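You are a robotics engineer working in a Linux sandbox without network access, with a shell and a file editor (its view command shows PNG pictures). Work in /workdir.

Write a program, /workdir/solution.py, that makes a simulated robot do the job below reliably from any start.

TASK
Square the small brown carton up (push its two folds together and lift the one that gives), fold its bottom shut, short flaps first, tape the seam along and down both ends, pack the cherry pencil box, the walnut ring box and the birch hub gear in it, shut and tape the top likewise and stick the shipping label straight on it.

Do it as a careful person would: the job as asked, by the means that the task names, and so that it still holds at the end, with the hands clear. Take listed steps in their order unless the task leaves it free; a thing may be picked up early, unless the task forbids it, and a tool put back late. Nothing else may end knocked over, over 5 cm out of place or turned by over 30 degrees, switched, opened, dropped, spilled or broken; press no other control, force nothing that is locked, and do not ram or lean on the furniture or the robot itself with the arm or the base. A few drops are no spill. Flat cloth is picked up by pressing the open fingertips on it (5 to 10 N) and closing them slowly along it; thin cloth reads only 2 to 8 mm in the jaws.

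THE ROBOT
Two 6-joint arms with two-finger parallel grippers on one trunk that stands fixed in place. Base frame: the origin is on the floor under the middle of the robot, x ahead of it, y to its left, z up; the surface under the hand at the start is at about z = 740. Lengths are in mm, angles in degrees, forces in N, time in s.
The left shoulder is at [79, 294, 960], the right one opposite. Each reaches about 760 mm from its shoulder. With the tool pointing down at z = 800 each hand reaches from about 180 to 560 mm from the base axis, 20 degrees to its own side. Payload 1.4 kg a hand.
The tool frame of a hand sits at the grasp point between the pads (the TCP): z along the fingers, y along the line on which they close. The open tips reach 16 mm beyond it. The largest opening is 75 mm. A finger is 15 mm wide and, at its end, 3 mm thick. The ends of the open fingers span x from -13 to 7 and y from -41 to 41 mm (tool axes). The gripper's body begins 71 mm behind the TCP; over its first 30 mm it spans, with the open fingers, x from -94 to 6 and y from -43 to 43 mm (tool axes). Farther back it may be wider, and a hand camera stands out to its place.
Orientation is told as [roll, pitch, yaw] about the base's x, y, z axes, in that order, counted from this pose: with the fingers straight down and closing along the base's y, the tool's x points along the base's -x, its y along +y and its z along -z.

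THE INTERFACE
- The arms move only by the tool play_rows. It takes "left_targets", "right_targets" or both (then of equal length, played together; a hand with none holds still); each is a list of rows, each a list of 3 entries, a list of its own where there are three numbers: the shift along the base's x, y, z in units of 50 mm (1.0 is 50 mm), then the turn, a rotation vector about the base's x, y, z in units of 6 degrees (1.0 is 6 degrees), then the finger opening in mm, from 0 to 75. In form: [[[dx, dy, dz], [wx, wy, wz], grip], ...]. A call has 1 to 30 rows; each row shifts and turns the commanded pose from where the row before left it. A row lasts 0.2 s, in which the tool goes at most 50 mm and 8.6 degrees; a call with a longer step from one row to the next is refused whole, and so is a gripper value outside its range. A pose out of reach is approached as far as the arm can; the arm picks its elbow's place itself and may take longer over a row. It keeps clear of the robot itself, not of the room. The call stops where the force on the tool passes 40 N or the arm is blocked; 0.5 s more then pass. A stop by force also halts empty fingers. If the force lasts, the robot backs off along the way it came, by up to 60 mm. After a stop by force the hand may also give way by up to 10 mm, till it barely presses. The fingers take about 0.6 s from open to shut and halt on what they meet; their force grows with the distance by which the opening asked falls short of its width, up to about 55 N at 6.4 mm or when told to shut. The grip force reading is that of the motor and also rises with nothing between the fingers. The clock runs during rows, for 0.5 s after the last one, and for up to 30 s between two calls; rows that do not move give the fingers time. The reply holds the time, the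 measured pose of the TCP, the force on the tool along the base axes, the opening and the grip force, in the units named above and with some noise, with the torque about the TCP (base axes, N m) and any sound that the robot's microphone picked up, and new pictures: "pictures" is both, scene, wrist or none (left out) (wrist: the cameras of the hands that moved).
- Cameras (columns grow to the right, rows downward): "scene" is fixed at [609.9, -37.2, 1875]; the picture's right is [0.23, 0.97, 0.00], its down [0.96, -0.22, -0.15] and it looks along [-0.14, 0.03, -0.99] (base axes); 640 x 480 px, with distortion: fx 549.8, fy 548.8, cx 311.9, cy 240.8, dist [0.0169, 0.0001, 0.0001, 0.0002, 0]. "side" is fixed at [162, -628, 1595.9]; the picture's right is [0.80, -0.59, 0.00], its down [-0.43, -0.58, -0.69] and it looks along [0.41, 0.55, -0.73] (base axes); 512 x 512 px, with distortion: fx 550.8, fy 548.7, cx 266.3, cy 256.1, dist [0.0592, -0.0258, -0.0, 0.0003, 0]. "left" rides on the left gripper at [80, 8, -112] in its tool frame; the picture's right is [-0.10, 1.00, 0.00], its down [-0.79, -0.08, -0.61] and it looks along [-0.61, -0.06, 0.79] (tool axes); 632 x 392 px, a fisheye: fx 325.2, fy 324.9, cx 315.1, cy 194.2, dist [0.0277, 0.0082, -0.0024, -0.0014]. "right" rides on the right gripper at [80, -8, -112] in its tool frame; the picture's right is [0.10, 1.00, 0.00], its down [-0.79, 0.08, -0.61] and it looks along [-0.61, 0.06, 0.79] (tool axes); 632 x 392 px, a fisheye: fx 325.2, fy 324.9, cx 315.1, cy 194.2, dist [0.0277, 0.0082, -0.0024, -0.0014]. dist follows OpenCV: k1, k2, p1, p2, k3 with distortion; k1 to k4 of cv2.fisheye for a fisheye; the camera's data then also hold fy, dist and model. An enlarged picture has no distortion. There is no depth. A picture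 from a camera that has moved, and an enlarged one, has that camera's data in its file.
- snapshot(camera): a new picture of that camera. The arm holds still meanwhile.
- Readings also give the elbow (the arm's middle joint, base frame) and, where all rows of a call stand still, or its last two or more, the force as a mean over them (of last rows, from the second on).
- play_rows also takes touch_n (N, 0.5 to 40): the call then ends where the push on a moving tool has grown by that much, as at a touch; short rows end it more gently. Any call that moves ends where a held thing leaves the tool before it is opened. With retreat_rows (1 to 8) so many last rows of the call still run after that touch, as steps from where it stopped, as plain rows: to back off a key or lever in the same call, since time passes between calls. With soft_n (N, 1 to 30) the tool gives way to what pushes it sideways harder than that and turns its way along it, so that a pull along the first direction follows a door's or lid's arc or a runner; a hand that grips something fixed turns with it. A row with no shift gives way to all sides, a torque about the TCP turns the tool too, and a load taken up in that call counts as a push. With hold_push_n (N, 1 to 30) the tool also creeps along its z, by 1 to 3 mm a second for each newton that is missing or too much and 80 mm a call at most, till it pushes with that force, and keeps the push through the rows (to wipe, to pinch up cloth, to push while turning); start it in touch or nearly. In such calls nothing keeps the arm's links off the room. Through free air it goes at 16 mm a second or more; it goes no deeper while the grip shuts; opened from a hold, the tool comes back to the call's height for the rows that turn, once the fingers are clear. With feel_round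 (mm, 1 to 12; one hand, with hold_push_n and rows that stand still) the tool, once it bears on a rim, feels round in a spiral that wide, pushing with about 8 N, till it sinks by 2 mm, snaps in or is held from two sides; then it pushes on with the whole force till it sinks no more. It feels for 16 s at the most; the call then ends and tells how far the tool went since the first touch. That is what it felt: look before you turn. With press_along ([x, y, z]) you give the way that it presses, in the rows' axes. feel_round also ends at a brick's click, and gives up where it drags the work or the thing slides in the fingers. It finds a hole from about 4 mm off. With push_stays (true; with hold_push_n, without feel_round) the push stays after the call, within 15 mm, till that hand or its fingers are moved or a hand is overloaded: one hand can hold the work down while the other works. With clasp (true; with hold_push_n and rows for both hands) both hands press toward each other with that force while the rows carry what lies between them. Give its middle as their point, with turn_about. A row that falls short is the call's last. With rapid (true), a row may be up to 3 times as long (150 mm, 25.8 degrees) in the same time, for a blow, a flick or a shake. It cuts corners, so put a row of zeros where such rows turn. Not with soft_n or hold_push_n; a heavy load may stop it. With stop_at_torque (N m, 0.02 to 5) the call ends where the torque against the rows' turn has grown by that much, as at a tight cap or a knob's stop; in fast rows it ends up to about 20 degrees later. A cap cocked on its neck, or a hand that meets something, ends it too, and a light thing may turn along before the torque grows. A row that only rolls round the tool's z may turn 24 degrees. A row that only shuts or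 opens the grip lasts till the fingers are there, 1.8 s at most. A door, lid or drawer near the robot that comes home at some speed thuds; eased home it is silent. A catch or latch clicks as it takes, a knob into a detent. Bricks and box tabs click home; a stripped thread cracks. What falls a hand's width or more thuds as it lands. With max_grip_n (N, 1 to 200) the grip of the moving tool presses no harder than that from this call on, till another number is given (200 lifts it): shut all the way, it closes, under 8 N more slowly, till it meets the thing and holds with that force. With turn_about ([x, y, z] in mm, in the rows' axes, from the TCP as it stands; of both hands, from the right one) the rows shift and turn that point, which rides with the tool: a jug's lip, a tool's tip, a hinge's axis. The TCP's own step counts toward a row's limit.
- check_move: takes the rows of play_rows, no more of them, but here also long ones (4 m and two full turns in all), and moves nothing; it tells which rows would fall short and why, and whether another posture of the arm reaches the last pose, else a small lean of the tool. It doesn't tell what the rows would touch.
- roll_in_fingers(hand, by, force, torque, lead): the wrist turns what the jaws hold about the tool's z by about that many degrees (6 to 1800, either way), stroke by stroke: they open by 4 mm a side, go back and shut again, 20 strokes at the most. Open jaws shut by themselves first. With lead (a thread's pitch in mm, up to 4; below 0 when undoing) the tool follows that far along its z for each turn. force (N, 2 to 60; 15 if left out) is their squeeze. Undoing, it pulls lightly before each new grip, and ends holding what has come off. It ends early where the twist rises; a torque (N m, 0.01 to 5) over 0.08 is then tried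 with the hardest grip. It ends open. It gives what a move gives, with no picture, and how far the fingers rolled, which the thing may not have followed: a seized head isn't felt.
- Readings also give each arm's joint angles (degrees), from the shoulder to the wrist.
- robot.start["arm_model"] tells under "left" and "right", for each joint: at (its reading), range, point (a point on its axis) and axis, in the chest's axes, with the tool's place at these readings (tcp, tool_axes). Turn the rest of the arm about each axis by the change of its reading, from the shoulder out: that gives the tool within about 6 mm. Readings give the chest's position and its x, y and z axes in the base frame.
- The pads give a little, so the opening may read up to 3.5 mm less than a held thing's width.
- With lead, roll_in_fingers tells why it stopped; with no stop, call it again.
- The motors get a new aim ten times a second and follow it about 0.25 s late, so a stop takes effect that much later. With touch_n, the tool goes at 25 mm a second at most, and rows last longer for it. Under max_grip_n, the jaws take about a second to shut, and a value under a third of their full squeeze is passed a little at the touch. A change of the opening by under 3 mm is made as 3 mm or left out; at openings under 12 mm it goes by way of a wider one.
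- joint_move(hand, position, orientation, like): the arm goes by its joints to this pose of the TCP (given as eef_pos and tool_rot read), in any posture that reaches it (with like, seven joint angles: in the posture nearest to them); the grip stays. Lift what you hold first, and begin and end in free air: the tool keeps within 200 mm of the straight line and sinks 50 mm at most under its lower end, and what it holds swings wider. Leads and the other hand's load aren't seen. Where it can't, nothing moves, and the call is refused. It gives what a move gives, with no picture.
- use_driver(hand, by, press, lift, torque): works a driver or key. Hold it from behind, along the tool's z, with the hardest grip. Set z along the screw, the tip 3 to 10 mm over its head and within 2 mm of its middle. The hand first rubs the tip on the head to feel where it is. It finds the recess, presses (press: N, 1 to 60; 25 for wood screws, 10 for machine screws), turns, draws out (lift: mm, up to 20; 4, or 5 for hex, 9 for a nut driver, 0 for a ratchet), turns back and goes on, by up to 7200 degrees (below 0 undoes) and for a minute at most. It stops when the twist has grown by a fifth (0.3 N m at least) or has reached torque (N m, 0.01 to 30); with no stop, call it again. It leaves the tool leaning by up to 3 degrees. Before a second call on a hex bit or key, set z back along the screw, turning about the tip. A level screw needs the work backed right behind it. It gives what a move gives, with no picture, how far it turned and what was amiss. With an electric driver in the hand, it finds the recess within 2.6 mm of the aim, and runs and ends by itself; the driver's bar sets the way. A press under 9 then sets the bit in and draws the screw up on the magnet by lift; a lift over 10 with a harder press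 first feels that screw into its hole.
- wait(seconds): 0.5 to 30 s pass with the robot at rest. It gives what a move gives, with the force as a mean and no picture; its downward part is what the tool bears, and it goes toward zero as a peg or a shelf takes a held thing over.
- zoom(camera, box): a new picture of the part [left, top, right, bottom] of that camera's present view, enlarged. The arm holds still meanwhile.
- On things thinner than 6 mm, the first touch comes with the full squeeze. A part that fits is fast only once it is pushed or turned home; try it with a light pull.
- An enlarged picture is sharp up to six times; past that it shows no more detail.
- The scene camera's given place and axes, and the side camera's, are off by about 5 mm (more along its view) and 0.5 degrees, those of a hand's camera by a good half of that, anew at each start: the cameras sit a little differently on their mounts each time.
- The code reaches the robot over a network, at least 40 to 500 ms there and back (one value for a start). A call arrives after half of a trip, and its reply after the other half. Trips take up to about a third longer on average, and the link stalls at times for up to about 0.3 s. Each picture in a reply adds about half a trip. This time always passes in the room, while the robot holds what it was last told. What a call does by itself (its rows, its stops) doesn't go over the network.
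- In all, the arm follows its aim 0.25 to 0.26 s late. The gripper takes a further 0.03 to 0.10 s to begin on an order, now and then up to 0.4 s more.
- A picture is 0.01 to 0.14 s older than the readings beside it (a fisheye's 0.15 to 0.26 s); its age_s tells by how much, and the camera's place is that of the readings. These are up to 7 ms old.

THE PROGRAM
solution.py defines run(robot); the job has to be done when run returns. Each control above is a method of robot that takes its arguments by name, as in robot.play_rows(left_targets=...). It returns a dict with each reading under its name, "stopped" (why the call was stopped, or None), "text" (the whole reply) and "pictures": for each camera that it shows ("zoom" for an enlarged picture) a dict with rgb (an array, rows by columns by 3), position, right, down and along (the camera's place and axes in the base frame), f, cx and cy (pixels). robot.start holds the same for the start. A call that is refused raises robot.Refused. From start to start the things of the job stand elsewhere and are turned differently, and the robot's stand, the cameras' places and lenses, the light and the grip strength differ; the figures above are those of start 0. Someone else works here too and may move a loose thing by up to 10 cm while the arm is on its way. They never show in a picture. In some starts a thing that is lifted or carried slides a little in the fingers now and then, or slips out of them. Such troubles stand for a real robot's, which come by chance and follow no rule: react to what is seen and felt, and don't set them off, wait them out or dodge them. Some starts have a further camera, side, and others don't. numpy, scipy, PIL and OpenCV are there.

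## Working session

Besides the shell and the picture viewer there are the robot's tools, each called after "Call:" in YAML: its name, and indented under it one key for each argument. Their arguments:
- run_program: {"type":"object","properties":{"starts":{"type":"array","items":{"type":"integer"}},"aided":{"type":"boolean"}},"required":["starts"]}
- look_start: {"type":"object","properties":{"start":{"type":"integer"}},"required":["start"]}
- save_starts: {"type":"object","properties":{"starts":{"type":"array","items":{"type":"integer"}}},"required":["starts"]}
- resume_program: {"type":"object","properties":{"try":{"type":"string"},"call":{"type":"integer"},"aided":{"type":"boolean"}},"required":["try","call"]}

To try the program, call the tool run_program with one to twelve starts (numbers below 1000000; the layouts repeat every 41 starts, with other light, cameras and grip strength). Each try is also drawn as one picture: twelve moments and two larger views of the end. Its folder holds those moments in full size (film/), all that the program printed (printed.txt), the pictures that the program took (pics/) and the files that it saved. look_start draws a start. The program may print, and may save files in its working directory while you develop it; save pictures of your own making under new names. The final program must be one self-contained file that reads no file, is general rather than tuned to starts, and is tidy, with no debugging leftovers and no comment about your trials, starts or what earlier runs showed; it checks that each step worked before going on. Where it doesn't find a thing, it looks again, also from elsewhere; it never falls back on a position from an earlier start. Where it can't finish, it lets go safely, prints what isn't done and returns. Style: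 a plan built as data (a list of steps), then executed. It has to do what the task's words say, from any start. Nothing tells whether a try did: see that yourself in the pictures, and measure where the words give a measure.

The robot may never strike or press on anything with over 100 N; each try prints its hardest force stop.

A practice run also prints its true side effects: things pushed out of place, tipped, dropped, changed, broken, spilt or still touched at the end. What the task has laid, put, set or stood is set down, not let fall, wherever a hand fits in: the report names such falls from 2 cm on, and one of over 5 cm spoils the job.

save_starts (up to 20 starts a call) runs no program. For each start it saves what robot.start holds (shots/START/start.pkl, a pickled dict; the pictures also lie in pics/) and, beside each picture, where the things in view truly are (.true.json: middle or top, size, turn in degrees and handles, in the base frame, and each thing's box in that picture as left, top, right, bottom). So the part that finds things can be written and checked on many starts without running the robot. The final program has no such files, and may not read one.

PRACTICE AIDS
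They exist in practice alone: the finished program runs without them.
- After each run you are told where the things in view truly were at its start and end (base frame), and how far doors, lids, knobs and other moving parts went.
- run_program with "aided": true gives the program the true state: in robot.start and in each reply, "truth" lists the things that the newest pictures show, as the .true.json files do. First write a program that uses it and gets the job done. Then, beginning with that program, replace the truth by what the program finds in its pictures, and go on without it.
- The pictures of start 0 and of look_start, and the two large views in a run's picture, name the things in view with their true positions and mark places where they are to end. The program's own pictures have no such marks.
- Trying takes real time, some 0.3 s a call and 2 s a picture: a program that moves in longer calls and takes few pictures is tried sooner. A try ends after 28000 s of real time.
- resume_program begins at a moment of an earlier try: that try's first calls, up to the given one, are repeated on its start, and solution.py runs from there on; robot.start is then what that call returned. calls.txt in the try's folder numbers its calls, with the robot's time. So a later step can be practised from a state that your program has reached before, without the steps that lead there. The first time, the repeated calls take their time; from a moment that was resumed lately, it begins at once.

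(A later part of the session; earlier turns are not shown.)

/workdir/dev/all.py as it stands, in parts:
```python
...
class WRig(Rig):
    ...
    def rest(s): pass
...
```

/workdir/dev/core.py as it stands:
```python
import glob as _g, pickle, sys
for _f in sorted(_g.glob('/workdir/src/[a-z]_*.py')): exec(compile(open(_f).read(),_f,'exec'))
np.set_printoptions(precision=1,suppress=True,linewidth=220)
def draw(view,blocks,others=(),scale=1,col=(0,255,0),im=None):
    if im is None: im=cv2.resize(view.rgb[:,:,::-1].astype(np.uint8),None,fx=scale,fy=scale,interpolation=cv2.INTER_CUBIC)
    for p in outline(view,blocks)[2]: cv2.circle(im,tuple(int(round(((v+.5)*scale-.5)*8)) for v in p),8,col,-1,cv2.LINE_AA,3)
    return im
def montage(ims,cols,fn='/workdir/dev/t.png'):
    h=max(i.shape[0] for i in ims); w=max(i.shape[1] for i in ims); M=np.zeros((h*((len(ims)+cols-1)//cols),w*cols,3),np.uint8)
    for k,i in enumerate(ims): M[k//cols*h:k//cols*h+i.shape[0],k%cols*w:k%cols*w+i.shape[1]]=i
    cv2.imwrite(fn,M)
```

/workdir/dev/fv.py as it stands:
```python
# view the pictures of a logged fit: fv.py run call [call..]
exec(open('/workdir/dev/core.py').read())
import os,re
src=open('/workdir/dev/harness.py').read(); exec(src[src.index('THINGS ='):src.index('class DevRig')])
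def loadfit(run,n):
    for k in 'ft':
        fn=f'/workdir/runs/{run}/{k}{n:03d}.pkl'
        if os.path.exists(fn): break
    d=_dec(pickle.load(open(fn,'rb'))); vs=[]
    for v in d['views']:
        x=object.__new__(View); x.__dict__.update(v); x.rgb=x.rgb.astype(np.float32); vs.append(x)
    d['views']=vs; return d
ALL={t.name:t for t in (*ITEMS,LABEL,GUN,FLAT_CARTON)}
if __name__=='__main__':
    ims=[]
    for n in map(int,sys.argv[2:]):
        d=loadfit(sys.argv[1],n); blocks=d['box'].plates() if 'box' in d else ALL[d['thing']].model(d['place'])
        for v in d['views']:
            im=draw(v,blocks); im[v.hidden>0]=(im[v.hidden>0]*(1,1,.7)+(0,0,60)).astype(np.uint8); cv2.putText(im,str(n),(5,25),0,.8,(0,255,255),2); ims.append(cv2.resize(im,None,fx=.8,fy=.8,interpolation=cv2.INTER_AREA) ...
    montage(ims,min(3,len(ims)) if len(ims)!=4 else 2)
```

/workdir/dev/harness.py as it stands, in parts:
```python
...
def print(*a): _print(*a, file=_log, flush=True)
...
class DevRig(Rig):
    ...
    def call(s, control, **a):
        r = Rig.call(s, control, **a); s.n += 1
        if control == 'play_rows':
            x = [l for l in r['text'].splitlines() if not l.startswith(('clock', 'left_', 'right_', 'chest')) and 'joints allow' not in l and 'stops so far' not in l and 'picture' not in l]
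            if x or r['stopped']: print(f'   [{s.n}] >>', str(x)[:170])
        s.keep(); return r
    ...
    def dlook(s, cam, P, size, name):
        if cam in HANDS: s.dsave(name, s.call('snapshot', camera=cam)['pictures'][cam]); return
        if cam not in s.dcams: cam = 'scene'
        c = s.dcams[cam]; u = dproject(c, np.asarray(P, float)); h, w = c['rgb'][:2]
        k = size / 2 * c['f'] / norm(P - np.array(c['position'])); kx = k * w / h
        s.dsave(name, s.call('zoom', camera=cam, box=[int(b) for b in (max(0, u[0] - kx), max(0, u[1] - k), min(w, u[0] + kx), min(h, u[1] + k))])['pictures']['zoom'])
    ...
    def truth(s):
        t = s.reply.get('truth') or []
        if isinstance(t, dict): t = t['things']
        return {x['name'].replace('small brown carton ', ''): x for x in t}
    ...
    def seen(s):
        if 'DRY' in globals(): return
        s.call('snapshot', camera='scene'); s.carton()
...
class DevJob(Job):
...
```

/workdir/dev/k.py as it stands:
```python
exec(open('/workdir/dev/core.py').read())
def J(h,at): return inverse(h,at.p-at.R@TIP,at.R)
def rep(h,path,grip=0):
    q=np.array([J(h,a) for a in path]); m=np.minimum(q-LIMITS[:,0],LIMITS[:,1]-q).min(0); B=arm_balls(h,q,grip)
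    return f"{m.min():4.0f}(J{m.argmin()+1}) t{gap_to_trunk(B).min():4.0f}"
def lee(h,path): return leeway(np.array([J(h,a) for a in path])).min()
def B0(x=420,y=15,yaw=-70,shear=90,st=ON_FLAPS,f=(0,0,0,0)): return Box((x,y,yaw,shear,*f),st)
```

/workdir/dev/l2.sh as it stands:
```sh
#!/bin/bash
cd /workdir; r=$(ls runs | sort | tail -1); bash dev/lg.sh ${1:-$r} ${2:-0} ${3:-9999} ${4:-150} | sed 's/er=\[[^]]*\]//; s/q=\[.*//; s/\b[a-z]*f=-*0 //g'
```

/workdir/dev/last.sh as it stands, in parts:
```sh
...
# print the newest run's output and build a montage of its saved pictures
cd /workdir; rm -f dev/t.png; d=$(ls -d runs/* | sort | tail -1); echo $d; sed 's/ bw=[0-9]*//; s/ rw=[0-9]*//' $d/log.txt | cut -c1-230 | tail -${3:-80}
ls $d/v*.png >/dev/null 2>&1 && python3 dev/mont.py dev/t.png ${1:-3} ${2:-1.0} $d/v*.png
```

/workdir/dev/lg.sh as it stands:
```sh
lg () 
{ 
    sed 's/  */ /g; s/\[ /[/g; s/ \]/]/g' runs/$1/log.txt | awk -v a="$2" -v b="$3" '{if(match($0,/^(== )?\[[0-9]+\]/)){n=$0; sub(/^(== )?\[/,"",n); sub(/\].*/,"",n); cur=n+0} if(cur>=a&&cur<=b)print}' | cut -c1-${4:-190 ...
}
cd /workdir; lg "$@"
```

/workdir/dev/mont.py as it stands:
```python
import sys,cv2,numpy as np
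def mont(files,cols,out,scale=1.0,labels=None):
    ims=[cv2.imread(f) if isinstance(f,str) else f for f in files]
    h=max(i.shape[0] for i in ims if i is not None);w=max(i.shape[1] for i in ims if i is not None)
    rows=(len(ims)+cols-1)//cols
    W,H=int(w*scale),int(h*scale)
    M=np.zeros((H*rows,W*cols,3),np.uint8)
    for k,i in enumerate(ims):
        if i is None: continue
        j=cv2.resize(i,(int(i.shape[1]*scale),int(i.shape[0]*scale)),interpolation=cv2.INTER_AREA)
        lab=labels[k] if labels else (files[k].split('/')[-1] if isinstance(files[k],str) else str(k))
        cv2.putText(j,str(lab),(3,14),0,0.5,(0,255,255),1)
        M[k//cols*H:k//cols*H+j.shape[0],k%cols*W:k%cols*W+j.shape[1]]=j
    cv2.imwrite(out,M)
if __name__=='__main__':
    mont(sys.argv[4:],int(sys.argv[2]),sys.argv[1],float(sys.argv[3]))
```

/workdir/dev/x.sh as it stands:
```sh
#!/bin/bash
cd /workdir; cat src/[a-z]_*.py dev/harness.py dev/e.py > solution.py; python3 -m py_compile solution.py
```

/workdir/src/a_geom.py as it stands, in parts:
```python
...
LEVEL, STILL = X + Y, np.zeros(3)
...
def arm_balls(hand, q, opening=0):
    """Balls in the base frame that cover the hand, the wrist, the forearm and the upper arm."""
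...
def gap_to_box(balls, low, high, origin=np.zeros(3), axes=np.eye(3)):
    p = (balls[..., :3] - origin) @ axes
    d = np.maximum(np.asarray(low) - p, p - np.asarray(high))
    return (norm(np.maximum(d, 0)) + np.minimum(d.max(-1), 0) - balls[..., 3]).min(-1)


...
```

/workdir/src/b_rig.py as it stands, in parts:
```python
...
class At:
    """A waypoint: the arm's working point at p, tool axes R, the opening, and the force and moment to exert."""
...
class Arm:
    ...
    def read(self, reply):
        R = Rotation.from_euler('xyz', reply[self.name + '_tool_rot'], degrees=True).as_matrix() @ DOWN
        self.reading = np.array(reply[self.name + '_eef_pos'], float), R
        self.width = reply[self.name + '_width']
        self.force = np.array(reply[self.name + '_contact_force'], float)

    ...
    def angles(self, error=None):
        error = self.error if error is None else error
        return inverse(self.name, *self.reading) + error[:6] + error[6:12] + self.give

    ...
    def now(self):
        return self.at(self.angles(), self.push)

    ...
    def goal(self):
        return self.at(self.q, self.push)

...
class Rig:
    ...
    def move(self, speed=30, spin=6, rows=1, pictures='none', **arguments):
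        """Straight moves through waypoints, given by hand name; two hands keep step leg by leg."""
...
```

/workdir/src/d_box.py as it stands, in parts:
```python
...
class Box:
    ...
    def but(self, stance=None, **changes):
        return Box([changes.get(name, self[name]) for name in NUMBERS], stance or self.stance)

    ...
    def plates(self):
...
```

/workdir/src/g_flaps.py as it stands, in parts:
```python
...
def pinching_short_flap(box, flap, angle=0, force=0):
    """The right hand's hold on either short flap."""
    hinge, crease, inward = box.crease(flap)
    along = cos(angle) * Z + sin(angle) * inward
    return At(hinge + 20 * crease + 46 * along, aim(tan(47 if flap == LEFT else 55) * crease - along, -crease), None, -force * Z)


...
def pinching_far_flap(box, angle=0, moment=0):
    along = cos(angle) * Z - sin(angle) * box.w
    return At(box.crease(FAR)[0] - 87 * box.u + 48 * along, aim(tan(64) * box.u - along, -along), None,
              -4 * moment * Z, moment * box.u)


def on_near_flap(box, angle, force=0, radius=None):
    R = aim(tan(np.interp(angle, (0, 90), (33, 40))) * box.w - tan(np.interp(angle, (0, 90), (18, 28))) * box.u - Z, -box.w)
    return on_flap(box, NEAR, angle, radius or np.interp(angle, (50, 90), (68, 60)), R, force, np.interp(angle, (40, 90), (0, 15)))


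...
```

```bash
cd /workdir
bash dev/l2.sh 082_start1 150 215 170 | sed 's/cnt=.*|s|/|s|/; s/w=0.0//; s/tilt 0//'
```

```text
== [153] 8 crease the left short flap t=257.3
[157] fit True [390.6 -68.3 -26.9 81 0.4 23.5 2.9 -13.6] d=[-11.4 -13.3 12.1 -13.1] |s|=5.0 err [-1.1 1.7 0.5] 0.1
 C [347.0, -132.0, 866.0] yaw -27.0 tilt 90 bbf=-13 fbf=4 lbf=-1 rbf=23 btf=1 ftf=2 ltf=-1 bw=99 lw=81 rw=81
[161] fit True [390.5 -68.3 -26.8 81.1 -0.9 24.2 3 -13.9] d=[-0.1 -0 0.2 0.1] |s|=0.8 err [-0.9 1.5 0.5] 0.2
 C [347.0, -132.0, 866.0] yaw -27.0 tilt 90 bbf=-13 fbf=4 lbf=-1 rbf=23 btf=1 ftf=2 ltf=-1 bw=99 lw=81 rw=81
[163] pinch t=269.1
 r p=[301.8 -1.8 957.3] e=[-0.4 -0.6 -1.7]  F=[-0.3 0.4 -0.2] w=2.6 
 C [339.0, -103.0, 875.0] yaw -39.0 tilt 91 bbf=-13 fbf=4 lbf=-6 rbf=23 btf=1 ftf=1 ltf=-1 bw=99 lw=81 rw=81
 C [421.0, -79.0, 860.0] yaw -35.0 tilt 76 bbf=-13 fbf=3 lbf=3 rbf=23 btf=1 ftf=-83 ltf=-1 bw=91 lw=89 rw=89
== [171] 9 turn the tape gun for the taping t=282.0
[175] tape gun True [338.5 -448 10.5] d=[0.6 0.9 0.6] |s|=0.8 true [339.0, -449.0, 769.0] 10.0
[179] tape gun True [338.2 -447.4 9.9] d=[-0.3 0.6 -0.6] |s|=0.4 true [339.0, -449.0, 769.0] 10.0
[187] grip t=308.0
 r p=[282.2 -478.1 749] e=[0.1 -3.1 1]  F=[-10 1.9 21.1] w=21.8 
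== [195] 10 fold the bottom shut, short flaps first, and take the tape gun t=321.5
[201] fit False [402 -55 -39 81.1 24 24.2 3 -13.9] d=[0 0 0 0] |s|=2.2 err [-52.6 -38.4 5.5] -31.0
 C [398.0, -68.0, 861.0] yaw -8.0 tilt 87 bbf=-13 fbf=1 lbf=2 rbf=23 ftf=-40 ltf=-1 rtf=16 bw=110 lw=70 rw=70
Could not fold the bottom shut, short flaps first, and take the tape gun: the carton is not to be seen.
[215] fit False [402 -55 -39 81.1 24 24.2 3 -13.9] d=[0 0 0 0] |s|=1.5 err [-52.6 -38.4 5.5] -31.0
 C [398.0, -68.0, 861.0] yaw -8.0 tilt 87 bbf=-13 fbf=1 lbf=2 rbf=23 btf=-3 ftf=-40 bw=110 lw=70
```

```bash
cd /workdir && bash dev/l2.sh 082_start1 105 153 170 | sed 's/cnt=.*|s|/|s|/; s/w=0.0//; s/tilt 0//'; python3 dev/fv.py 082_start1 157 201
```

```text
[105] fit True [412 18.3 -90.6 24.6 0.7 0.3 -0 0.2] d=[-4.5 -0.9 -0.1 -1.4] |s|=1.4 err [-3.3 1.5 -0.5] 0.4
 C [416.0, 85.0, 742.0] yaw -91.0  bw=156 lw=24 rw=24
== [105] 5 stand it bottom up t=None
[110] fit True [412.1 18.7 -90.6 24.6 1.4 0.7 0.1 -0.5] d=[0 0.4 -0 -0] |s|=1.4 err [-3.3 1.9 -0.5] 0.4
 C [416.0, 85.0, 742.0] yaw -91.0  bw=156 lw=24 rw=24
[113] pinch t=192.2
 l p=[316.2 -13 829.5] e=[4.1 -4.5 7]  F=[1.8 0.4 -2.7] w=2.6 
 r p=[344 -351.3 1061.8] e=[0.4 0.4 -0.2]  F=[1.4 0.6 2.7]  
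[123] fit True [426.7 -0.7 -75.2 24.6 0.8 0 0.3 -4.6] d=[16.7 -0.7 -0.2 0.1] |s|=3.2 err [-1.3 1.8 0.5] -0.2
 C [379.0, 55.0, 866.0] yaw -75.0 tilt 90 bbf=-9 ltf=-1 bw=156 lw=24 rw=24
== [123] 6 square it up t=208.4
[129] fit True [427.7 -2.4 -75 24.5 0.5 0.2 1.5 -7.7] d=[1 -1.6 0.2 -0.2] |s|=3.7 err [-0.4 0.2 0.5] -0.0
 C [379.0, 55.0, 866.0] yaw -75.0 tilt 90 bbf=-9 ltf=-1 rtf=1 bw=156 lw=24 rw=24
[131] squeezed t=222.3
 l p=[415.7 94.8 844.3] e=[4.4 17.8 1.4]  F=[-6.3 13.3 3.2]  
 r p=[484.3 -86.7 840.2] e=[6.6 -20.5 -2.7]  F=[8.2 -9.4 0.7]  
 C [365.0, -30.0, 866.0] yaw -112.0 tilt 90 bbf=-6 lbf=5 btf=3 ltf=-1 rtf=1 bw=45 lw=135 rw=135
[138] fit True [423.6 0.1 -99.7 93.3 1.2 0.2 1.7 -9.7] d=[-4.1 2.5 -0.3 5.3] |s|=2.2 err [-2.4 0.8 0.5] 0.3
 C [350.0, 8.0, 866.0] yaw -100.0 tilt 90 bbf=-9 fbf=1 lbf=2 btf=1 ltf=-1 rtf=1 bw=87 lw=93 rw=93
== [138] 7 crease the right short flap t=None
[143] fit True [423.1 0.5 -99.8 94.1 1.5 -0.3 1.9 -10.2] d=[-0.5 0.3 -0 0.8] |s|=1.7 err [-3.1 0.1 0.5] 0.2
 C [350.0, 8.0, 866.0] yaw -100.0 tilt 90 bbf=-9 fbf=1 lbf=2 btf=1 rtf=1 bw=87 lw=93 rw=93
[145] pinch t=241.5
 r p=[423.7 -111.4 958.6] e=[-0.4 0.2 -0.4]  F=[-0.7 0.7 2.2] w=2.6 
 C [346.0, -126.0, 877.0] yaw -31.0 tilt 91 bbf=-9 fbf=1 lbf=1 rbf=-6 btf=1 rtf=1 bw=95 lw=85 rw=85
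 C [348.0, -123.0, 869.0] yaw -18.0 tilt 84 bbf=-19 fbf=17 lbf=-2 rbf=52 btf=1 ftf=-1 rtf=1 bw=108 lw=72 rw=72
== [153] 8 crease the left short flap t=257.3
```

View /workdir/dev/t.png

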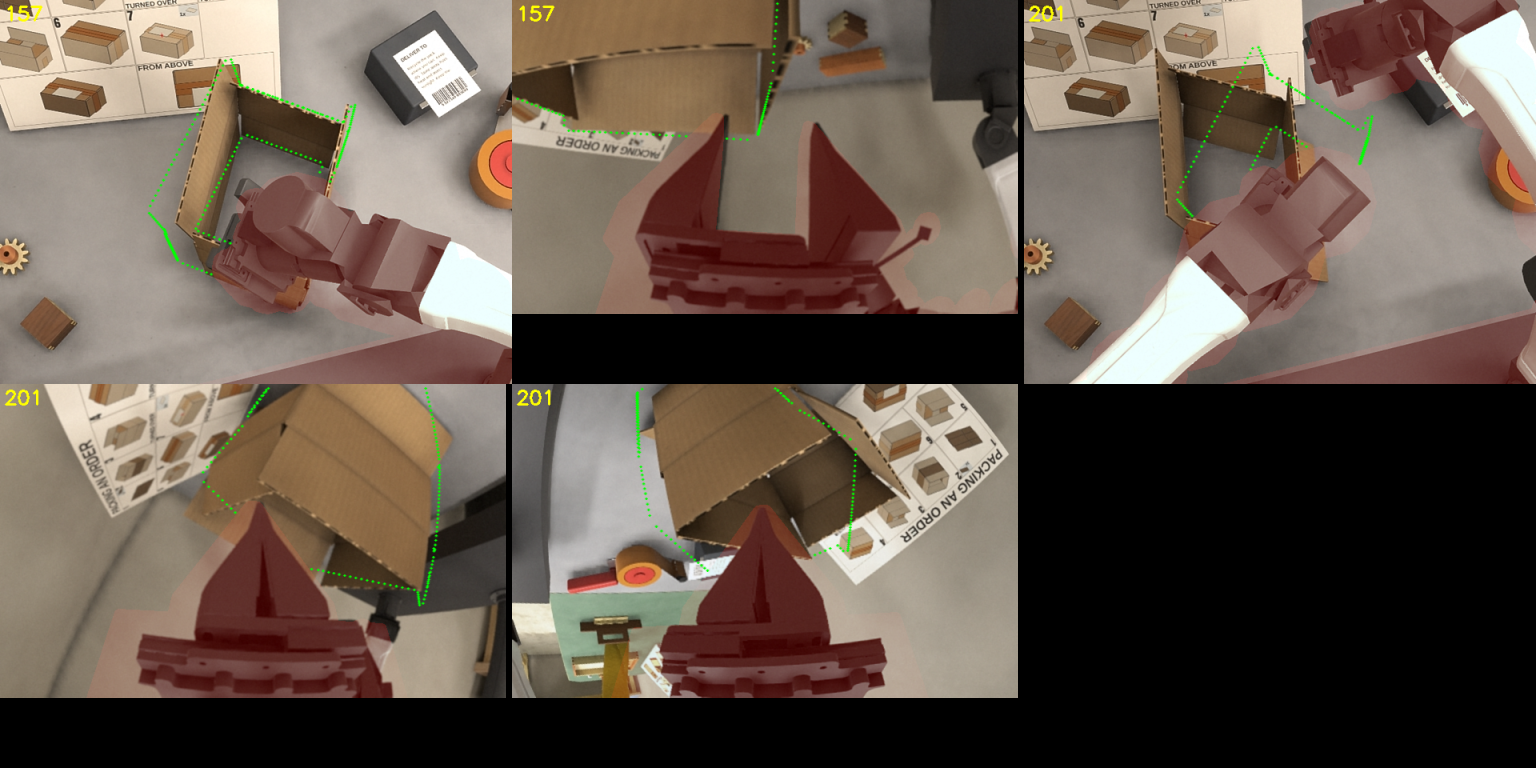

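```bash
cd /workdir && for s in 1 22 9 18 36 2 12 25; do echo "## $s"; bash dev/l2.sh 082_start$s | awk '/^== .* 7 crease/{f=1} /^== .* 9 turn/{f=0} /^== .* 10 fold/{g=1} f&&/^ C /{print} g&&/^ C /{print; g=0}' | sed 's/\.0//g; s/ [lrbf]tf=-*[0-2]\b//g; s/bw=[0-9]* //; s/ rw=.*//; s/tilt //' | uniq | tr '\n' ';' | sed 's/ C //g'; echo; done
```

```text
## 1
[350, 8, 866] yaw -100 90 bbf=-9 fbf=1 lbf=2 lw=93;[346, -126, 877] yaw -31 91 bbf=-9 fbf=1 lbf=1 rbf=-6 lw=85;[348, -123, 869] yaw -18 84 bbf=-19 fbf=17 lbf=-2 rbf=52 lw=72;[347, -132, 866] yaw -27 90 bbf=-13 fbf=4 lbf=-1 rbf=23 lw=81;[339, -103, 875] yaw -39 91 bbf=-13 fbf=4 lbf=-6 rbf=23 lw=81;[421, -79, 860] yaw -35 76 bbf=-13 fbf=3 lbf=3 rbf=23 ftf=-83 lw=89;[398, -68, 861] yaw -8 87 bbf=-13 fbf=1 lbf=2 rbf=23 ftf=-40 rtf=16 lw=70;
## 22
[339, 19, 866] yaw -98 90 bbf=-6 fbf=1 lbf=2 rbf=1 lw=94;[379, -126, 876] yaw -31 91 bbf=-6 fbf=1 lbf=1 rbf=-6 lw=85;[382, -122, 869] yaw -23 86 bbf=-11 fbf=9 lbf=1 rbf=51 ftf=-3 lw=78;[381, -133, 866] yaw -28 90 bbf=-10 fbf=1 lbf=1 rbf=22 lw=82;[377, -108, 874] yaw -38 91 bbf=-10 fbf=1 lbf=-6 rbf=22 lw=82;[384, -107, 868] yaw -45 88 bbf=-10 lbf=53 rbf=22 lw=87;[377, -107, 866] yaw -42 90 bbf=-10 fbf=-1 lbf=23 rbf=22 lw=85;
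## 9
[348, 29, 866] yaw -100 90 bbf=-8 fbf=1 lbf=2 lw=92;[373, -124, 877] yaw -31 92 bbf=-8 fbf=1 lbf=1 rbf=-6;[372, -118, 869] yaw -21 85 bbf=-16 fbf=13 lbf=-1 rbf=51 lw=75;[373, -130, 866] yaw -28 90 bbf=-12 fbf=1 lbf=-1 rbf=23 lw=81;[367, -104, 877] yaw -39 90 bbf=-12 fbf=1 lbf=-6 rbf=23 lw=81;[374, -109, 868] yaw -47 88 bbf=-12 fbf=-2 lbf=53 rbf=23 lw=87;[364, -107, 866] yaw -43 90 bbf=-12 fbf=-2 lbf=22 rbf=23 lw=84;
## 18
[349, 15, 866] yaw -101 90 bbf=-8 fbf=1 lbf=2 lw=94;[379, -127, 877] yaw -31 91 bbf=-8 fbf=1 lbf=1 rbf=-6 lw=86;[377, -122, 870] yaw -19 84 bbf=-17 fbf=15 lbf=-2 rbf=51 lw=74;[378, -133, 866] yaw -28 90 bbf=-13 fbf=1 lbf=-2 rbf=23 lw=82;[375, -108, 873] yaw -38 91 bbf=-13 fbf=1 lbf=-6 rbf=23 lw=82;[386, -108, 868] yaw -46 87 bbf=-13 fbf=1 lbf=52 rbf=23 lw=90;[378, -108, 866] yaw -41 90 bbf=-13 fbf=-1 lbf=22 rbf=23 lw=85;
## 36
[337, 26, 866] yaw -102 90 bbf=-8 fbf=1 lbf=2 lw=93;[380, -128, 876] yaw -29 91 bbf=-8 fbf=1 lbf=1 rbf=-6 lw=85;[376, -122, 870] yaw -19 85 bbf=-16 fbf=13 lbf=-1 rbf=50 lw=74;[378, -132, 866] yaw -26 90 bbf=-12 lbf=-1 rbf=23 lw=81;[371, -109, 874] yaw -38 91 bbf=-12 lbf=-6 rbf=23 lw=81;[379, -107, 868] yaw -46 87 bbf=-12 lbf=52 rbf=23 lw=88;[373, -107, 866] yaw -41 90 bbf=-12 fbf=-2 lbf=22 rbf=23 lw=84;
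## 2
[353, 16, 866] yaw -100 90 bbf=-8 fbf=1 lbf=2 lw=94;[376, -111, 878] yaw -31 91 bbf=-8 fbf=1 lbf=1 rbf=-6;[373, -105, 870] yaw -20 85 bbf=-15 fbf=13 lbf=-1 rbf=50 lw=76;[375, -115, 866] yaw -27 90 bbf=-12 fbf=1 lbf=-1 rbf=22 lw=82;[371, -87, 875] yaw -39 91 bbf=-12 fbf=1 lbf=-6 rbf=22 lw=82;[382, -84, 869] yaw -46 86 bbf=-12 fbf=-1 lbf=52 rbf=22 lw=88;[375, -85, 866] yaw -41 90 bbf=-12 fbf=-1 lbf=22 rbf=22 lw=84;
## 12
[335, 17, 866] yaw -100 90 bbf=-5 lbf=2 rbf=2 lw=93;[361, -131, 875] yaw -33 92 bbf=-5 lbf=1 rbf=-6;[363, -120, 869] yaw -25 86 bbf=-11 fbf=7 lbf=1 rbf=51 ftf=-7 lw=79;[361, -137, 866] yaw -30 90 bbf=-8 lbf=1 rbf=23 lw=82;[356, -120, 876] yaw -38 92 bbf=-8 lbf=-6 rbf=23 lw=82;[365, -116, 867] yaw -44 88 bbf=-8 lbf=53 rbf=23 lw=87;[356, -115, 866] yaw -42 90 bbf=-8 lbf=22 rbf=23 lw=86;
## 25
[340, 19, 866] yaw -101 90 bbf=-7 fbf=1 lbf=2 rbf=-1 lw=95;[379, -125, 878] yaw -29 91 bbf=-7 fbf=1 lbf=1 rbf=-6 lw=86;[378, -118, 870] yaw -17 84 bbf=-16 fbf=15 lbf=-1 rbf=50 lw=74;[379, -133, 866] yaw -25 90 bbf=-11 lbf=-2 rbf=22 lw=82;[370, -104, 874] yaw -38 91 bbf=-11 lbf=-6 rbf=22 lw=82;[379, -104, 870] yaw -46 86 bbf=-11 fbf=2 lbf=52 rbf=22 lw=88;[369, -105, 866] yaw -41 90 bbf=-11 fbf=-2 lbf=23 rbf=22 lw=85;
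```

```bash
cd /workdir && cat > dev/o14.py <<'EOF'
exec(open('/workdir/dev/k.py').read())
b=B0(432,-55,-39,90)
for flap in (LEFT,RIGHT):
    for a in (0,15,30,45,58):
        at=pinching_short_flap(b,flap,a); q=J(RIGHT,at); B=arm_balls(RIGHT,q,3); P=b.plates()
        g=[gap_to_box(B[:,None],-P[k].half,P[k].half,P[k].c,P[k].axes) for k in (5,7)]
        A=np.c_[b.u,b.w,Z]
        print(flap,a,q.round(),'tip',((at.p-b.at())@A).round(),'z',(at.R[:,2]@A).round(2),'x',(at.R[:,0]@A).round(2),'near',g[0].min().round(),g[0].argmin(),'far',g[1].min().round())
EOF
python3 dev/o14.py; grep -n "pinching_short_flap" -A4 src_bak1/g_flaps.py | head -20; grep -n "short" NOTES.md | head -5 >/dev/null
```

```text
left 0 [ 47.   5. 113.  16.  87.  -3.] tip [-112.   20.   42.] z [ 0.   0.7 -0.7] x [ 0.  -0.7 -0.7] near 30.0 20 far 53.0
left 15 [ 38.   7. 112.  16.  71.   2.] tip [-100.   20.   40.] z [-0.2  0.7 -0.7] x [-0.2 -0.7 -0.7] near 21.0 20 far 53.0
left 30 [ 31.  11. 111.  14.  55.   8.] tip [-89.  20.  36.] z [-0.3  0.7 -0.6] x [-0.4 -0.7 -0.6] near 9.0 20 far 53.0
left 45 [ 25.  17. 111.   9.  41.  15.] tip [-79.  20.  29.] z [-0.5  0.7 -0.5] x [-0.5 -0.7 -0.5] near 4.0 26 far 53.0
left 58 [ 21.  23. 112.   1.  30.  24.] tip [-72.  20.  20.] z [-0.6  0.7 -0.4] x [-0.6 -0.7 -0.4] near -14.0 24 far 51.0
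right 0 [ 13.  18. 100.  13.  60. -24.] tip [112.  20.  42.] z [ 0.   0.8 -0.6] x [ 0.  -0.6 -0.8] near 16.0 22 far 54.0
right 15 [ 19.  13. 111.   2.  72. -31.] tip [100.  20.  40.] z [ 0.1  0.8 -0.6] x [ 0.2 -0.6 -0.8] near 7.0 22 far 54.0
right 30 [ 25.   9. 120. -10.  84. -38.] tip [89. 20. 36.] z [ 0.3  0.8 -0.5] x [ 0.4 -0.6 -0.7] near -2.0 22 far 54.0
right 45 [ 31.  10. 129. -25.  96. -48.] tip [79. 20. 29.] z [ 0.4  0.8 -0.4] x [ 0.6 -0.6 -0.6] near -2.0 21 far 54.0
right 58 [ 35.  15. 135. -42. 104. -58.] tip [72. 20. 20.] z [ 0.5  0.8 -0.3] x [ 0.7 -0.6 -0.4] near -22.0 23 far 54.0
4:def pinching_short_flap(box, flap, angle=0, force=0):
5-    """The right hand's hold on either short flap."""
6-    hinge, crease, inward = box.crease(flap)
7-    along = cos(angle) * Z + sin(angle) * inward
8-    return At(hinge + 20 * crease + 46 * along, aim(tan(47 if flap == LEFT else 55) * crease - along, -crease), None, -force * Z)
--
31:    pinch(job, RIGHT, lambda box: pinching_short_flap(box, flap, box[flap]), dict(shear=3, right=5))
32-    start, job.box = job.box, job.box.but(x=job.spot[0], y=job.spot[1], yaw=WORK_YAW)
33-    lift = (start.stance == ON_FLAPS) * 6
34:    job.move(10, 3, right=[raised(pinching_short_flap(box, flap, -lift), 2 * lift + 1) for box in (start, job.box)])
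35-    job.rig.seen()
36:    job.move(6, 3, right=pinching_short_flap(job.box, flap))
37-
38-
39-def shift_box(job):
40-    take_short_flap(job, RIGHT)
--
48:    job.move(8, 4, right=[pinching_short_flap(job.box, flap, a, force=2) for a in (10, 25, 40, 58)])
49-    job.rig.seen()
50:    job.move(8, 6, right=[pinching_short_flap(job.box, flap, a, force=1) for a in (40, 27, 22)])
```

```bash
cd /workdir && cat > dev/e.py <<'EOF'
def both(box, near, force, far=63, down=7, radius=62):
    at, hold = on_near_flap(box, near, force, radius), pinching_far_flap(box, far)
    return {RIGHT: at, LEFT: At(hold.p, hold.R, None, -down * Z - at.push[:3] * LEVEL, (0.35 - down * 0.043) * box.u - np.cross(at.p - hold.p, at.push[:3]) * Z / 1000)}
def exp(robot):
    j = DevJob(robot, ('082_start22', 280)); j.rig.verbose = True; box = j.box
    P = box.at(-90, -40, 30)
    j.rig.dlook('side', P, 260, 'a'); j.rig.dlook('scene', P, 260, 'b'); j.rig.dlook('right', P, 260, 'c')
    j.move(15, **both(box, -14, 0)); a = 0
    j.move(8, **both(box, 0, 1))
    j.move(8, rows=5, **both(box, 5, 7)); j.rig.rest(); j.rig.seen()
    j.rig.dlook('side', P, 260, 'd'); j.rig.dlook('scene', P, 260, 'e'); j.rig.dlook('left', P, 260, 'f')
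    A = np.c_[box.u, box.w, Z]; B = arm_balls(LEFT, j.left.angles(), 3)
    for a in (0, 10, 20, 30, 45, 60, 75, 90):
        p = box.but(near=a).plates()[5]; g = gap_to_box(B[:, None], -p.half, p.half, p.c, p.axes); print(a, g.min(), g.argmin(), (B[g.argmin(), :3] - box.at()) @ A)
EOF
bash dev/x.sh; cat dev/last.sh
```

```text
#!/bin/bash
# print the newest run's output and build a montage of its saved pictures
cd /workdir; rm -f dev/t.png; d=$(ls -d runs/* | sort | tail -1); echo $d; sed 's/ bw=[0-9]*//; s/ rw=[0-9]*//' $d/log.txt | cut -c1-230 | tail -${3:-80}
ls $d/v*.png >/dev/null 2>&1 && python3 dev/mont.py dev/t.png ${1:-3} ${2:-1.0} $d/v*.png
```

Call:
resume_program:
  try: "082_start22"
  call: 280
  aided: true

```text
start 22: the program ran to its end; ended at 501 s after 11 calls; force stops 0; side effects: order carton back bottom is still touched; order carton front bottom is still touched; picture: runs/089_start22/film.png
truly, at the start (base frame, mm): small brown carton middle [445.0, 52.0, 742.0], turned -90.0 degrees; cherry pencil box middle [417.0, 385.0, 757.0], turned -13.0 degrees; small brown carton inside top [400.0, 52.0, 818.0], turned -90.0 degrees; walnut ring box middle [461.0, 268.0, 760.0], turned 17.0 degrees; birch hub gear middle [591.0, 228.0, 754.0], turned -50.0 degrees; shipping label middle [590.0, -333.0, 815.0], turned -90.0 degrees; small brown carton back bottom flap middle [356.0, -98.0, 751.0], turned to 0.0 degrees (shut 90.0, open 0.0); small brown carton right bottom flap middle [360.0, -133.0, 744.0], turned to -0.0 degrees (shut 90.0, open 0.0); small brown carton front bottom flap middle [356.0, 52.0, 742.0], turned to 0.0 degrees (shut 90.0, open 0.0); small brown carton back wall middle [445.0, -98.0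, 751.0], turned to 178.0 degrees (shut 90.0, open 0.0); small brown carton left bottom flap middle [360.0, 87.0, 748.0], turned to 0.0 degrees (shut 90.0, open 0.0); small brown carton right wall middle [445.0, -133.0, 744.0], turned to 2.0 degrees (shut 90.0, open 0.0); small brown carton left wall middle [445.0, 87.0, 748.0], turned to 2.0 degrees (shut 90.0, open 0.0); small brown carton back top flap middle [534.0, -98.0, 751.0], turned to 0.0 degrees (shut 90.0, open 0.0); small brown carton right top flap middle [530.0, -133.0, 744.0], turned to -0.0 degrees (shut 90.0, open 0.0); small brown carton front top flap middle [534.0, 52.0, 742.0], turned to 0.0 degrees (shut 90.0, open 0.0)
truly, at the end (base frame, mm): small brown carton middle [391.0, -101.0, 868.0], turned -39.0 degrees; cherry pencil box middle [417.0, 385.0, 757.0], turned -13.0 degrees; small brown carton inside top [440.0, -42.0, 912.0], turned -39.0 degrees; walnut ring box middle [403.0, 277.0, 760.0], turned 0.0 degrees; birch hub gear middle [591.0, 228.0, 754.0], turned -50.0 degrees; shipping label middle [590.0, -333.0, 815.0], turned -90.0 degrees; small brown carton front bottom flap middle [392.0, -99.0, 956.0], turned to 3.4 degrees (shut 90.0, open 0.0); small brown carton left bottom flap middle [384.0, 2.0, 913.0], turned to 90.1 degrees (shut 90.0, open 0.0); small brown carton left wall middle [356.0, 27.0, 866.0], turned to 87.5 degrees (shut 90.0, open 0.0); small brown carton back bottom flap middle [471.0, -13.0, 935.0], turned to 64.0 degrees (shut 90.0, open 0.0); small brown carton back wall middle [494.0, 13.0, 867.0], turned to 92.5 degrees (shut 90.0, open 0.0); small brown carton right bottom flap middle [500.0, -89.0, 916.0], turned to 89.0 degrees (shut 90.0, open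 0.0); small brown carton left top flap middle [356.0, 27.0, 781.0], turned to -1.2 degrees (shut 90.0, open 0.0); small brown carton right wall middle [529.0, -115.0, 869.0], turned to 87.5 degrees (shut 90.0, open 0.0); small brown carton back top flap middle [494.0, 12.0, 779.0], turned to 2.0 degrees (shut 90.0, open 0.0); small brown carton front top flap middle [392.0, -102.0, 779.0], turned to 0.3 degrees (shut 90.0, open 0.0)
truly, parts that move: small brown carton back bottom flap turns from 90 (shut) to 0 (open) degrees: 0 at the start, 0 to 64 on the way, 64 at the end; small brown carton right bottom flap turns from 90 (shut) to 0 (open) degrees: -0 at the start, -0 to 89 on the way, 89 at the end; small brown carton front bottom flap turns from 90 (shut) to 0 (open) degrees: 0 at the start, -1.4 to 3.4 on the way, 3.4 at the end; small brown carton back wall turns from 90 (shut) to 0 (open) degrees: 178 at the start, 92.4 to 178 on the way, 92.5 at the end; small brown carton left bottom flap turns from 90 (shut) to 0 (open) degrees: 0 at the start, 0 to 90.1 on the way, 90.1 at the end; small brown carton right wall turns from 90 (shut) to 0 (open) degrees: 2 at the start, 2 to 87.6 on the way, 87.5 at the end; small brown carton left wall turns from 90 (shut) to 0 (open) degrees: 2 at the start, 2 to 87.6 on the way, 87.5 at the end; small brown carton back top flap turns from 90 (shut) to 0 (open) degrees: 0 at the start, 0 to 2.1 on the way, 2 at the end
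```

```bash
cd /workdir && bash dev/last.sh 3 1 30
```

```text
runs/089_start22
    C [391.0, -101.0, 868.0] yaw -40.0 tilt 90 bbf=64 fbf=3 lbf=90 rbf=89 btf=2 ftf=0 ltf=-1 lw=88
0 10.609205276275812 12 [-135.2 -68.7 60]
10 9.818626560626441 12 [-135.2 -68.7 60]
20 12.10400557106384 13 [-135.5 -59.1 78.7]
30 13.357362696878983 7 [-135.9 -24.6 58.7]
45 9.249095514138844 6 [-135.7 -32.4 43.5]
60 7.032611244027905 4 [-135.4 -6.6 30.3]
75 1.6177373085148137 2 [-115.6 7.5 26.7]
90 15.609092689432511 2 [-115.6 7.5 26.7]
```

View /workdir/dev/t.png

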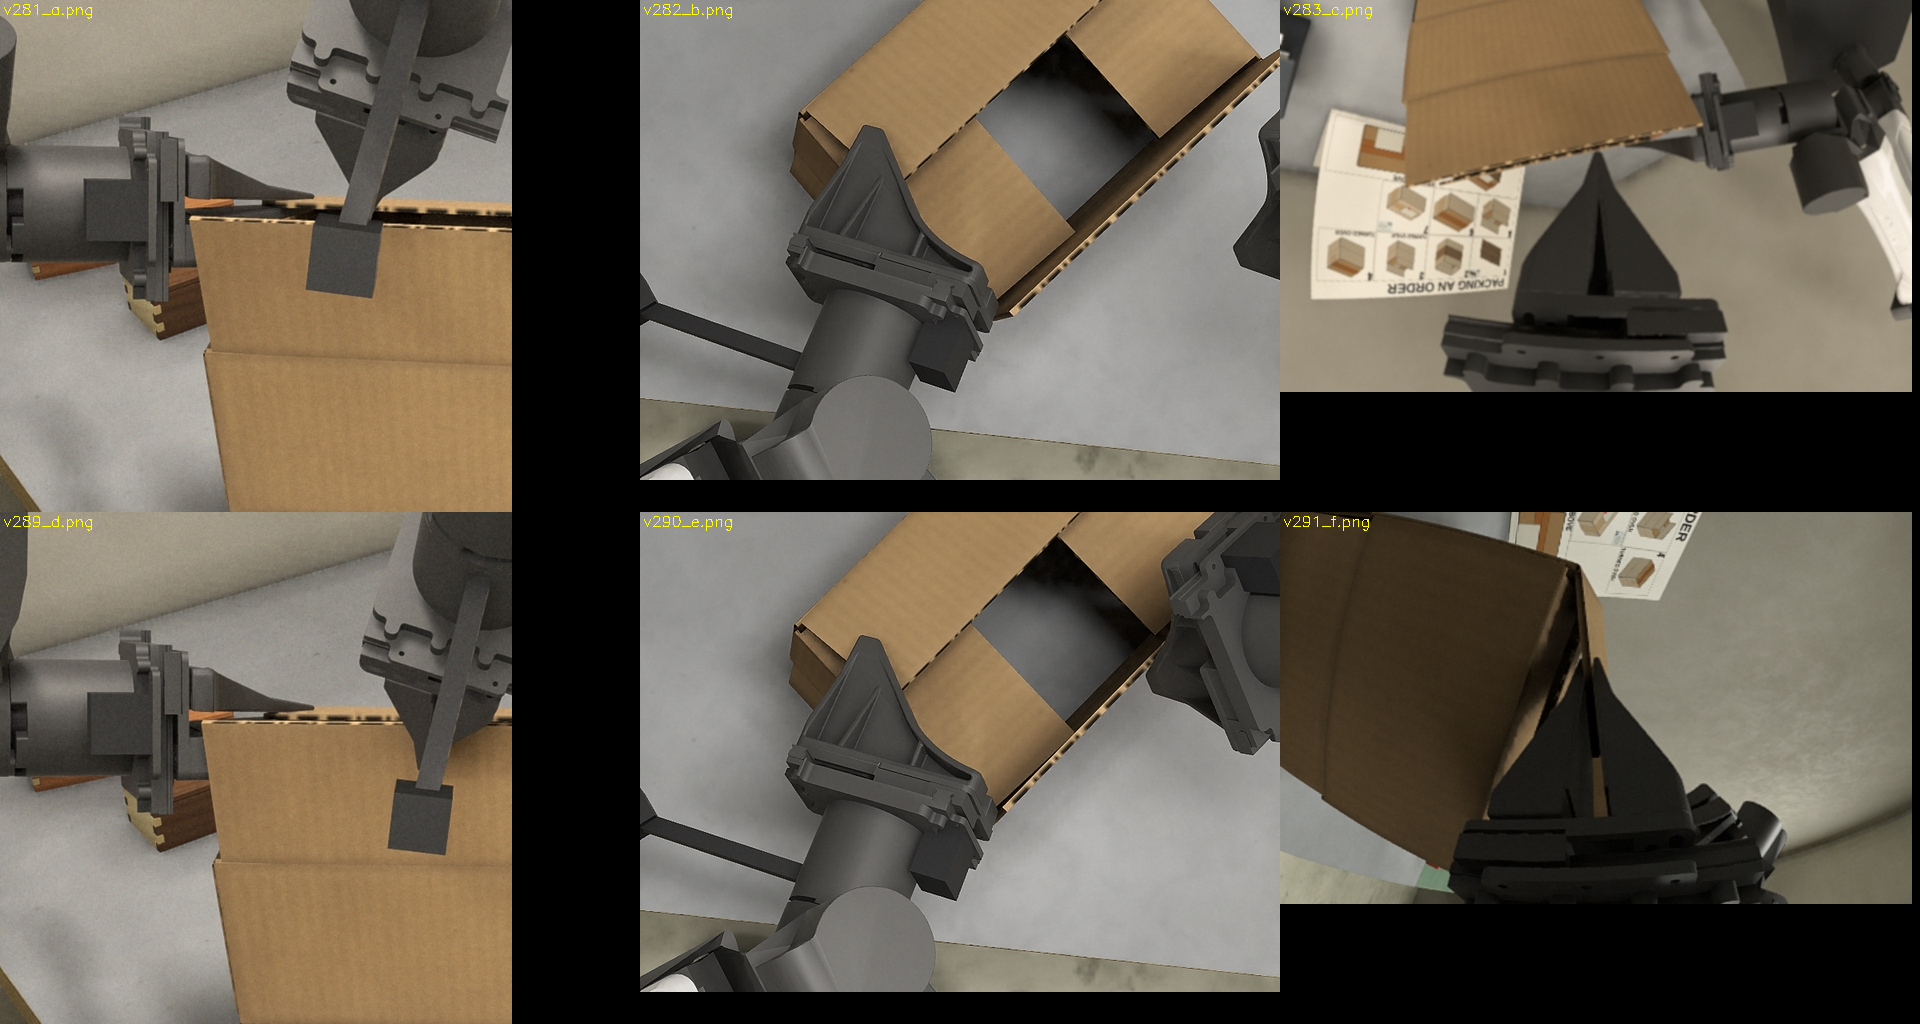

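```bash
cd /workdir && cat > dev/e.py <<'EOF'
def both(box, near, force, far=63, down=3, radius=60, sh=0):
    at, hold = on_near_flap(box, near, force, radius), pinching_far_flap(box, far)
    return {RIGHT: At(at.p + sh * box.u, at.R, 0, at.push), LEFT: At(hold.p - sh / 2 * box.u, hold.R, None, -down * Z - at.push[:3] * LEVEL, (0.35 - down * 0.043) * box.u - np.cross(at.p - hold.p, at.push[:3]) * Z / 1000)}
def exp(robot):
    j = DevJob(robot, ('082_start22', 280)); j.rig.verbose = True; box = j.box
    def tell(f):
        j.rig.rest(); A = np.c_[box.u, box.w, Z]
        print(f, 'r e', (j.right.now.p - j.right.goal.p) @ A, 'F', j.right.force @ A, 'l e', (j.left.now.p - j.left.goal.p) @ A, 'F', j.left.force @ A); j.rig.call('snapshot', camera='scene')
        T = j.rig.truth(); print('   ', {k: T[k]['now'] for k in ('front bottom flap', 'left wall', 'left bottom flap', 'right bottom flap') if k in T}); return T
    j.move(15, **both(box, -14, 0)); a = 0
    j.move(8, **both(box, 0, 1))
    j.move(8, rows=3, **both(box, 2, 4)); tell(4)
    for sh in (4, 8, 12, 16):
        j.move(8, rows=3, **both(box, 2, 4, sh=sh))
        if tell(sh)['left wall']['now'] > 89.3: break
    for f in (5, 6, 7, 8, 9):
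        j.move(8, rows=3, **both(box, a + 2, f, sh=sh)); a = tell(f)['front bottom flap']['now']
        if a > 40: break
EOF
bash dev/x.sh
```

```text
(no output)
```

Call:
resume_program:
  try: "082_start22"
  call: 280
  aided: true

```text
start 22: the program ran to its end; ended at 526 s after 32 calls; force stops 0; side effects: order carton back bottom is still touched; order carton front bottom is still touched; picture: runs/090_start22/film.png
truly, at the start (base frame, mm): small brown carton middle [445.0, 52.0, 742.0], turned -90.0 degrees; cherry pencil box middle [417.0, 385.0, 757.0], turned -13.0 degrees; small brown carton inside top [400.0, 52.0, 818.0], turned -90.0 degrees; walnut ring box middle [461.0, 268.0, 760.0], turned 17.0 degrees; birch hub gear middle [591.0, 228.0, 754.0], turned -50.0 degrees; shipping label middle [590.0, -333.0, 815.0], turned -90.0 degrees; small brown carton back bottom flap middle [356.0, -98.0, 751.0], turned to 0.0 degrees (shut 90.0, open 0.0); small brown carton right bottom flap middle [360.0, -133.0, 744.0], turned to -0.0 degrees (shut 90.0, open 0.0); small brown carton front bottom flap middle [356.0, 52.0, 742.0], turned to 0.0 degrees (shut 90.0, open 0.0); small brown carton back wall middle [445.0, -98.0, 751.0], turned to 178.0 degrees (shut 90.0, open 0.0); small brown carton left bottom flap middle [360.0, 87.0, 748.0], turned to 0.0 degrees (shut 90.0, open 0.0); small brown carton right wall middle [445.0, -133.0, 744.0], turned to 2.0 degrees (shut 90.0, open 0.0); small brown carton left wall middle [445.0, 87.0, 748.0], turned to 2.0 degrees (shut 90.0, open 0.0); small brown carton back top flap middle [534.0, -98.0, 751.0], turned to 0.0 degrees (shut 90.0, open 0.0); small brown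 carton right top flap middle [530.0, -133.0, 744.0], turned to -0.0 degrees (shut 90.0, open 0.0); small brown carton front top flap middle [534.0, 52.0, 742.0], turned to 0.0 degrees (shut 90.0, open 0.0)
truly, at the end (base frame, mm): small brown carton middle [386.0, -107.0, 867.0], turned -41.0 degrees; cherry pencil box middle [417.0, 385.0, 757.0], turned -13.0 degrees; small brown carton inside top [437.0, -49.0, 912.0], turned -41.0 degrees; walnut ring box middle [403.0, 277.0, 760.0], turned 0.0 degrees; birch hub gear middle [591.0, 228.0, 754.0], turned -50.0 degrees; shipping label middle [590.0, -333.0, 815.0], turned -90.0 degrees; small brown carton front bottom flap middle [405.0, -84.0, 942.0], turned to 50.3 degrees (shut 90.0, open 0.0); small brown carton left bottom flap middle [381.0, 0.0, 913.0], turned to 90.1 degrees (shut 90.0, open 0.0); small brown carton left wall middle [353.0, 25.0, 866.0], turned to 90.3 degrees (shut 90.0, open 0.0); small brown carton right bottom flap middle [492.0, -97.0, 916.0], turned to 87.8 degrees (shut 90.0, open 0.0); small brown carton back bottom flap middle [464.0, -16.0, 935.0], turned to 63.6 degrees (shut 90.0, open 0.0); small brown carton back wall middle [487.0, 10.0, 867.0], turned to 89.7 degrees (shut 90.0, open 0.0); small brown carton right wall middle [521.0, -122.0, 868.0], turned to 90.3 degrees (shut 90.0, open 0.0); small brown carton left top flap middle [353.0, 25.0, 781.0], turned to -1.2 degrees (shut 90.0, open 0.0); small brown carton back top flap middle [488.0, 9.0, 778.0], turned to -0.4 degrees (shut 90.0, open 0.0); small brown carton front top flap middle [388.0, -106.0, 778.0], turned to 1.4 degrees (shut 90.0, open 0.0)
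truly, parts that move: small brown carton back bottom flap turns from 90 (shut) to 0 (open) degrees: 0 at the start, 0 to 63.6 on the way, 63.6 at the end; small brown carton right bottom flap turns from 90 (shut) to 0 (open) degrees: -0 at the start, -0 to 89 on the way, 87.8 at the end; small brown carton front bottom flap turns from 90 (shut) to 0 (open) degrees: 0 at the start, -1.4 to 50.3 on the way, 50.3 at the end; small brown carton back wall turns from 90 (shut) to 0 (open) degrees: 178 at the start, 89.7 to 178 on the way, 89.7 at the end; small brown carton left bottom flap turns from 90 (shut) to 0 (open) degrees: 0 at the start, 0 to 90.1 on the way, 90.1 at the end; small brown carton right wall turns from 90 (shut) to 0 (open) degrees: 2 at the start, 2 to 90.3 on the way, 90.3 at the end; small brown carton left wall turns from 90 (shut) to 0 (open) degrees: 2 at the start, 2 to 90.3 on the way, 90.3 at the end; small brown carton back top flap turns from 90 (shut) to 0 (open) degrees: 0 at the start, -0.4 to 2 on the way, -0.4 at the end
```

```bash
cd /workdir && bash dev/l2.sh
```

```text
4 r e [1.4 0.5 2.2] F [-0.9 -8.2 -1.3] l e [0.8 1.4 2.4] F [2.3 4.4 1.5]
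 {'front bottom flap': 1.6, 'left wall': 87.4, 'left bottom flap': 90.1, 'right bottom flap': 89.0}
4 r e [-0.8 -0.2 2.3] F [-3.2 -9.6 -1.9] l e [2.8 0.9 2.5] F [2.5 4.3 0.8]
 {'front bottom flap': 1.8, 'left wall': 87.4, 'left bottom flap': 90.1, 'right bottom flap': 89.0}
8 r e [-4 -0.1 2.3] F [-3.5 -8.2 -3.1] l e [4.6 0.3 2.5] F [5.3 3.7 1.5]
 {'front bottom flap': 3.0, 'left wall': 88.0, 'left bottom flap': 90.1, 'right bottom flap': 88.9}
12 r e [2 4.8 5.4] F [-3.6 -6.4 -2.4] l e [5.7 -2.1 2.6] F [5 3.9 1.7]
 {'front bottom flap': 8.9, 'left wall': 88.8, 'left bottom flap': 90.1, 'right bottom flap': 88.5}
16 r e [2.3 4 3.9] F [-2.5 -5.3 -1.3] l e [5.5 -2 2.5] F [4.8 3.6 2.8]
 {'front bottom flap': 8.7, 'left wall': 89.0, 'left bottom flap': 90.1, 'right bottom flap': 88.4}
5 r e [0.9 4.1 4] F [2.5 -0.7 1.1] l e [5.2 -2.2 2.6] F [5.3 5.1 0.5]
 {'front bottom flap': 8.7, 'left wall': 89.1, 'left bottom flap': 90.1, 'right bottom flap': 88.4}
6 r e [1.7 5.2 6] F [-1.9 -9.8 0.6] l e [5 -2.1 2.7] F [4.9 5.1 1.6]
 {'front bottom flap': 17.0, 'left wall': 89.2, 'left bottom flap': 90.1, 'right bottom flap': 88.3}
7 r e [4.1 6.7 4] F [-1.6 -10.2 -0.8] l e [4.8 -2.1 2.8] F [4.4 5.9 1.2]
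 {'front bottom flap': 26.3, 'left wall': 89.4, 'left bottom flap': 90.1, 'right bottom flap': 88.2}
8 r e [4.8 7.7 0.1] F [-1.1 -8.8 0.8] l e [4.7 -2.4 2.8] F [5 5.9 0.8]
 {'front bottom flap': 37.6, 'left wall': 89.8, 'left bottom flap': 90.1, 'right bottom flap': 88.0}
9 r e [5.6 6.4 -3.6] F [-1.7 -8.8 0.5] l e [4.5 -3.2 2.8] F [2.5 6.2 1.8]
 {'front bottom flap': 50.2, 'left wall': 90.3, 'left bottom flap': 90.1, 'right bottom flap': 87.8}
```

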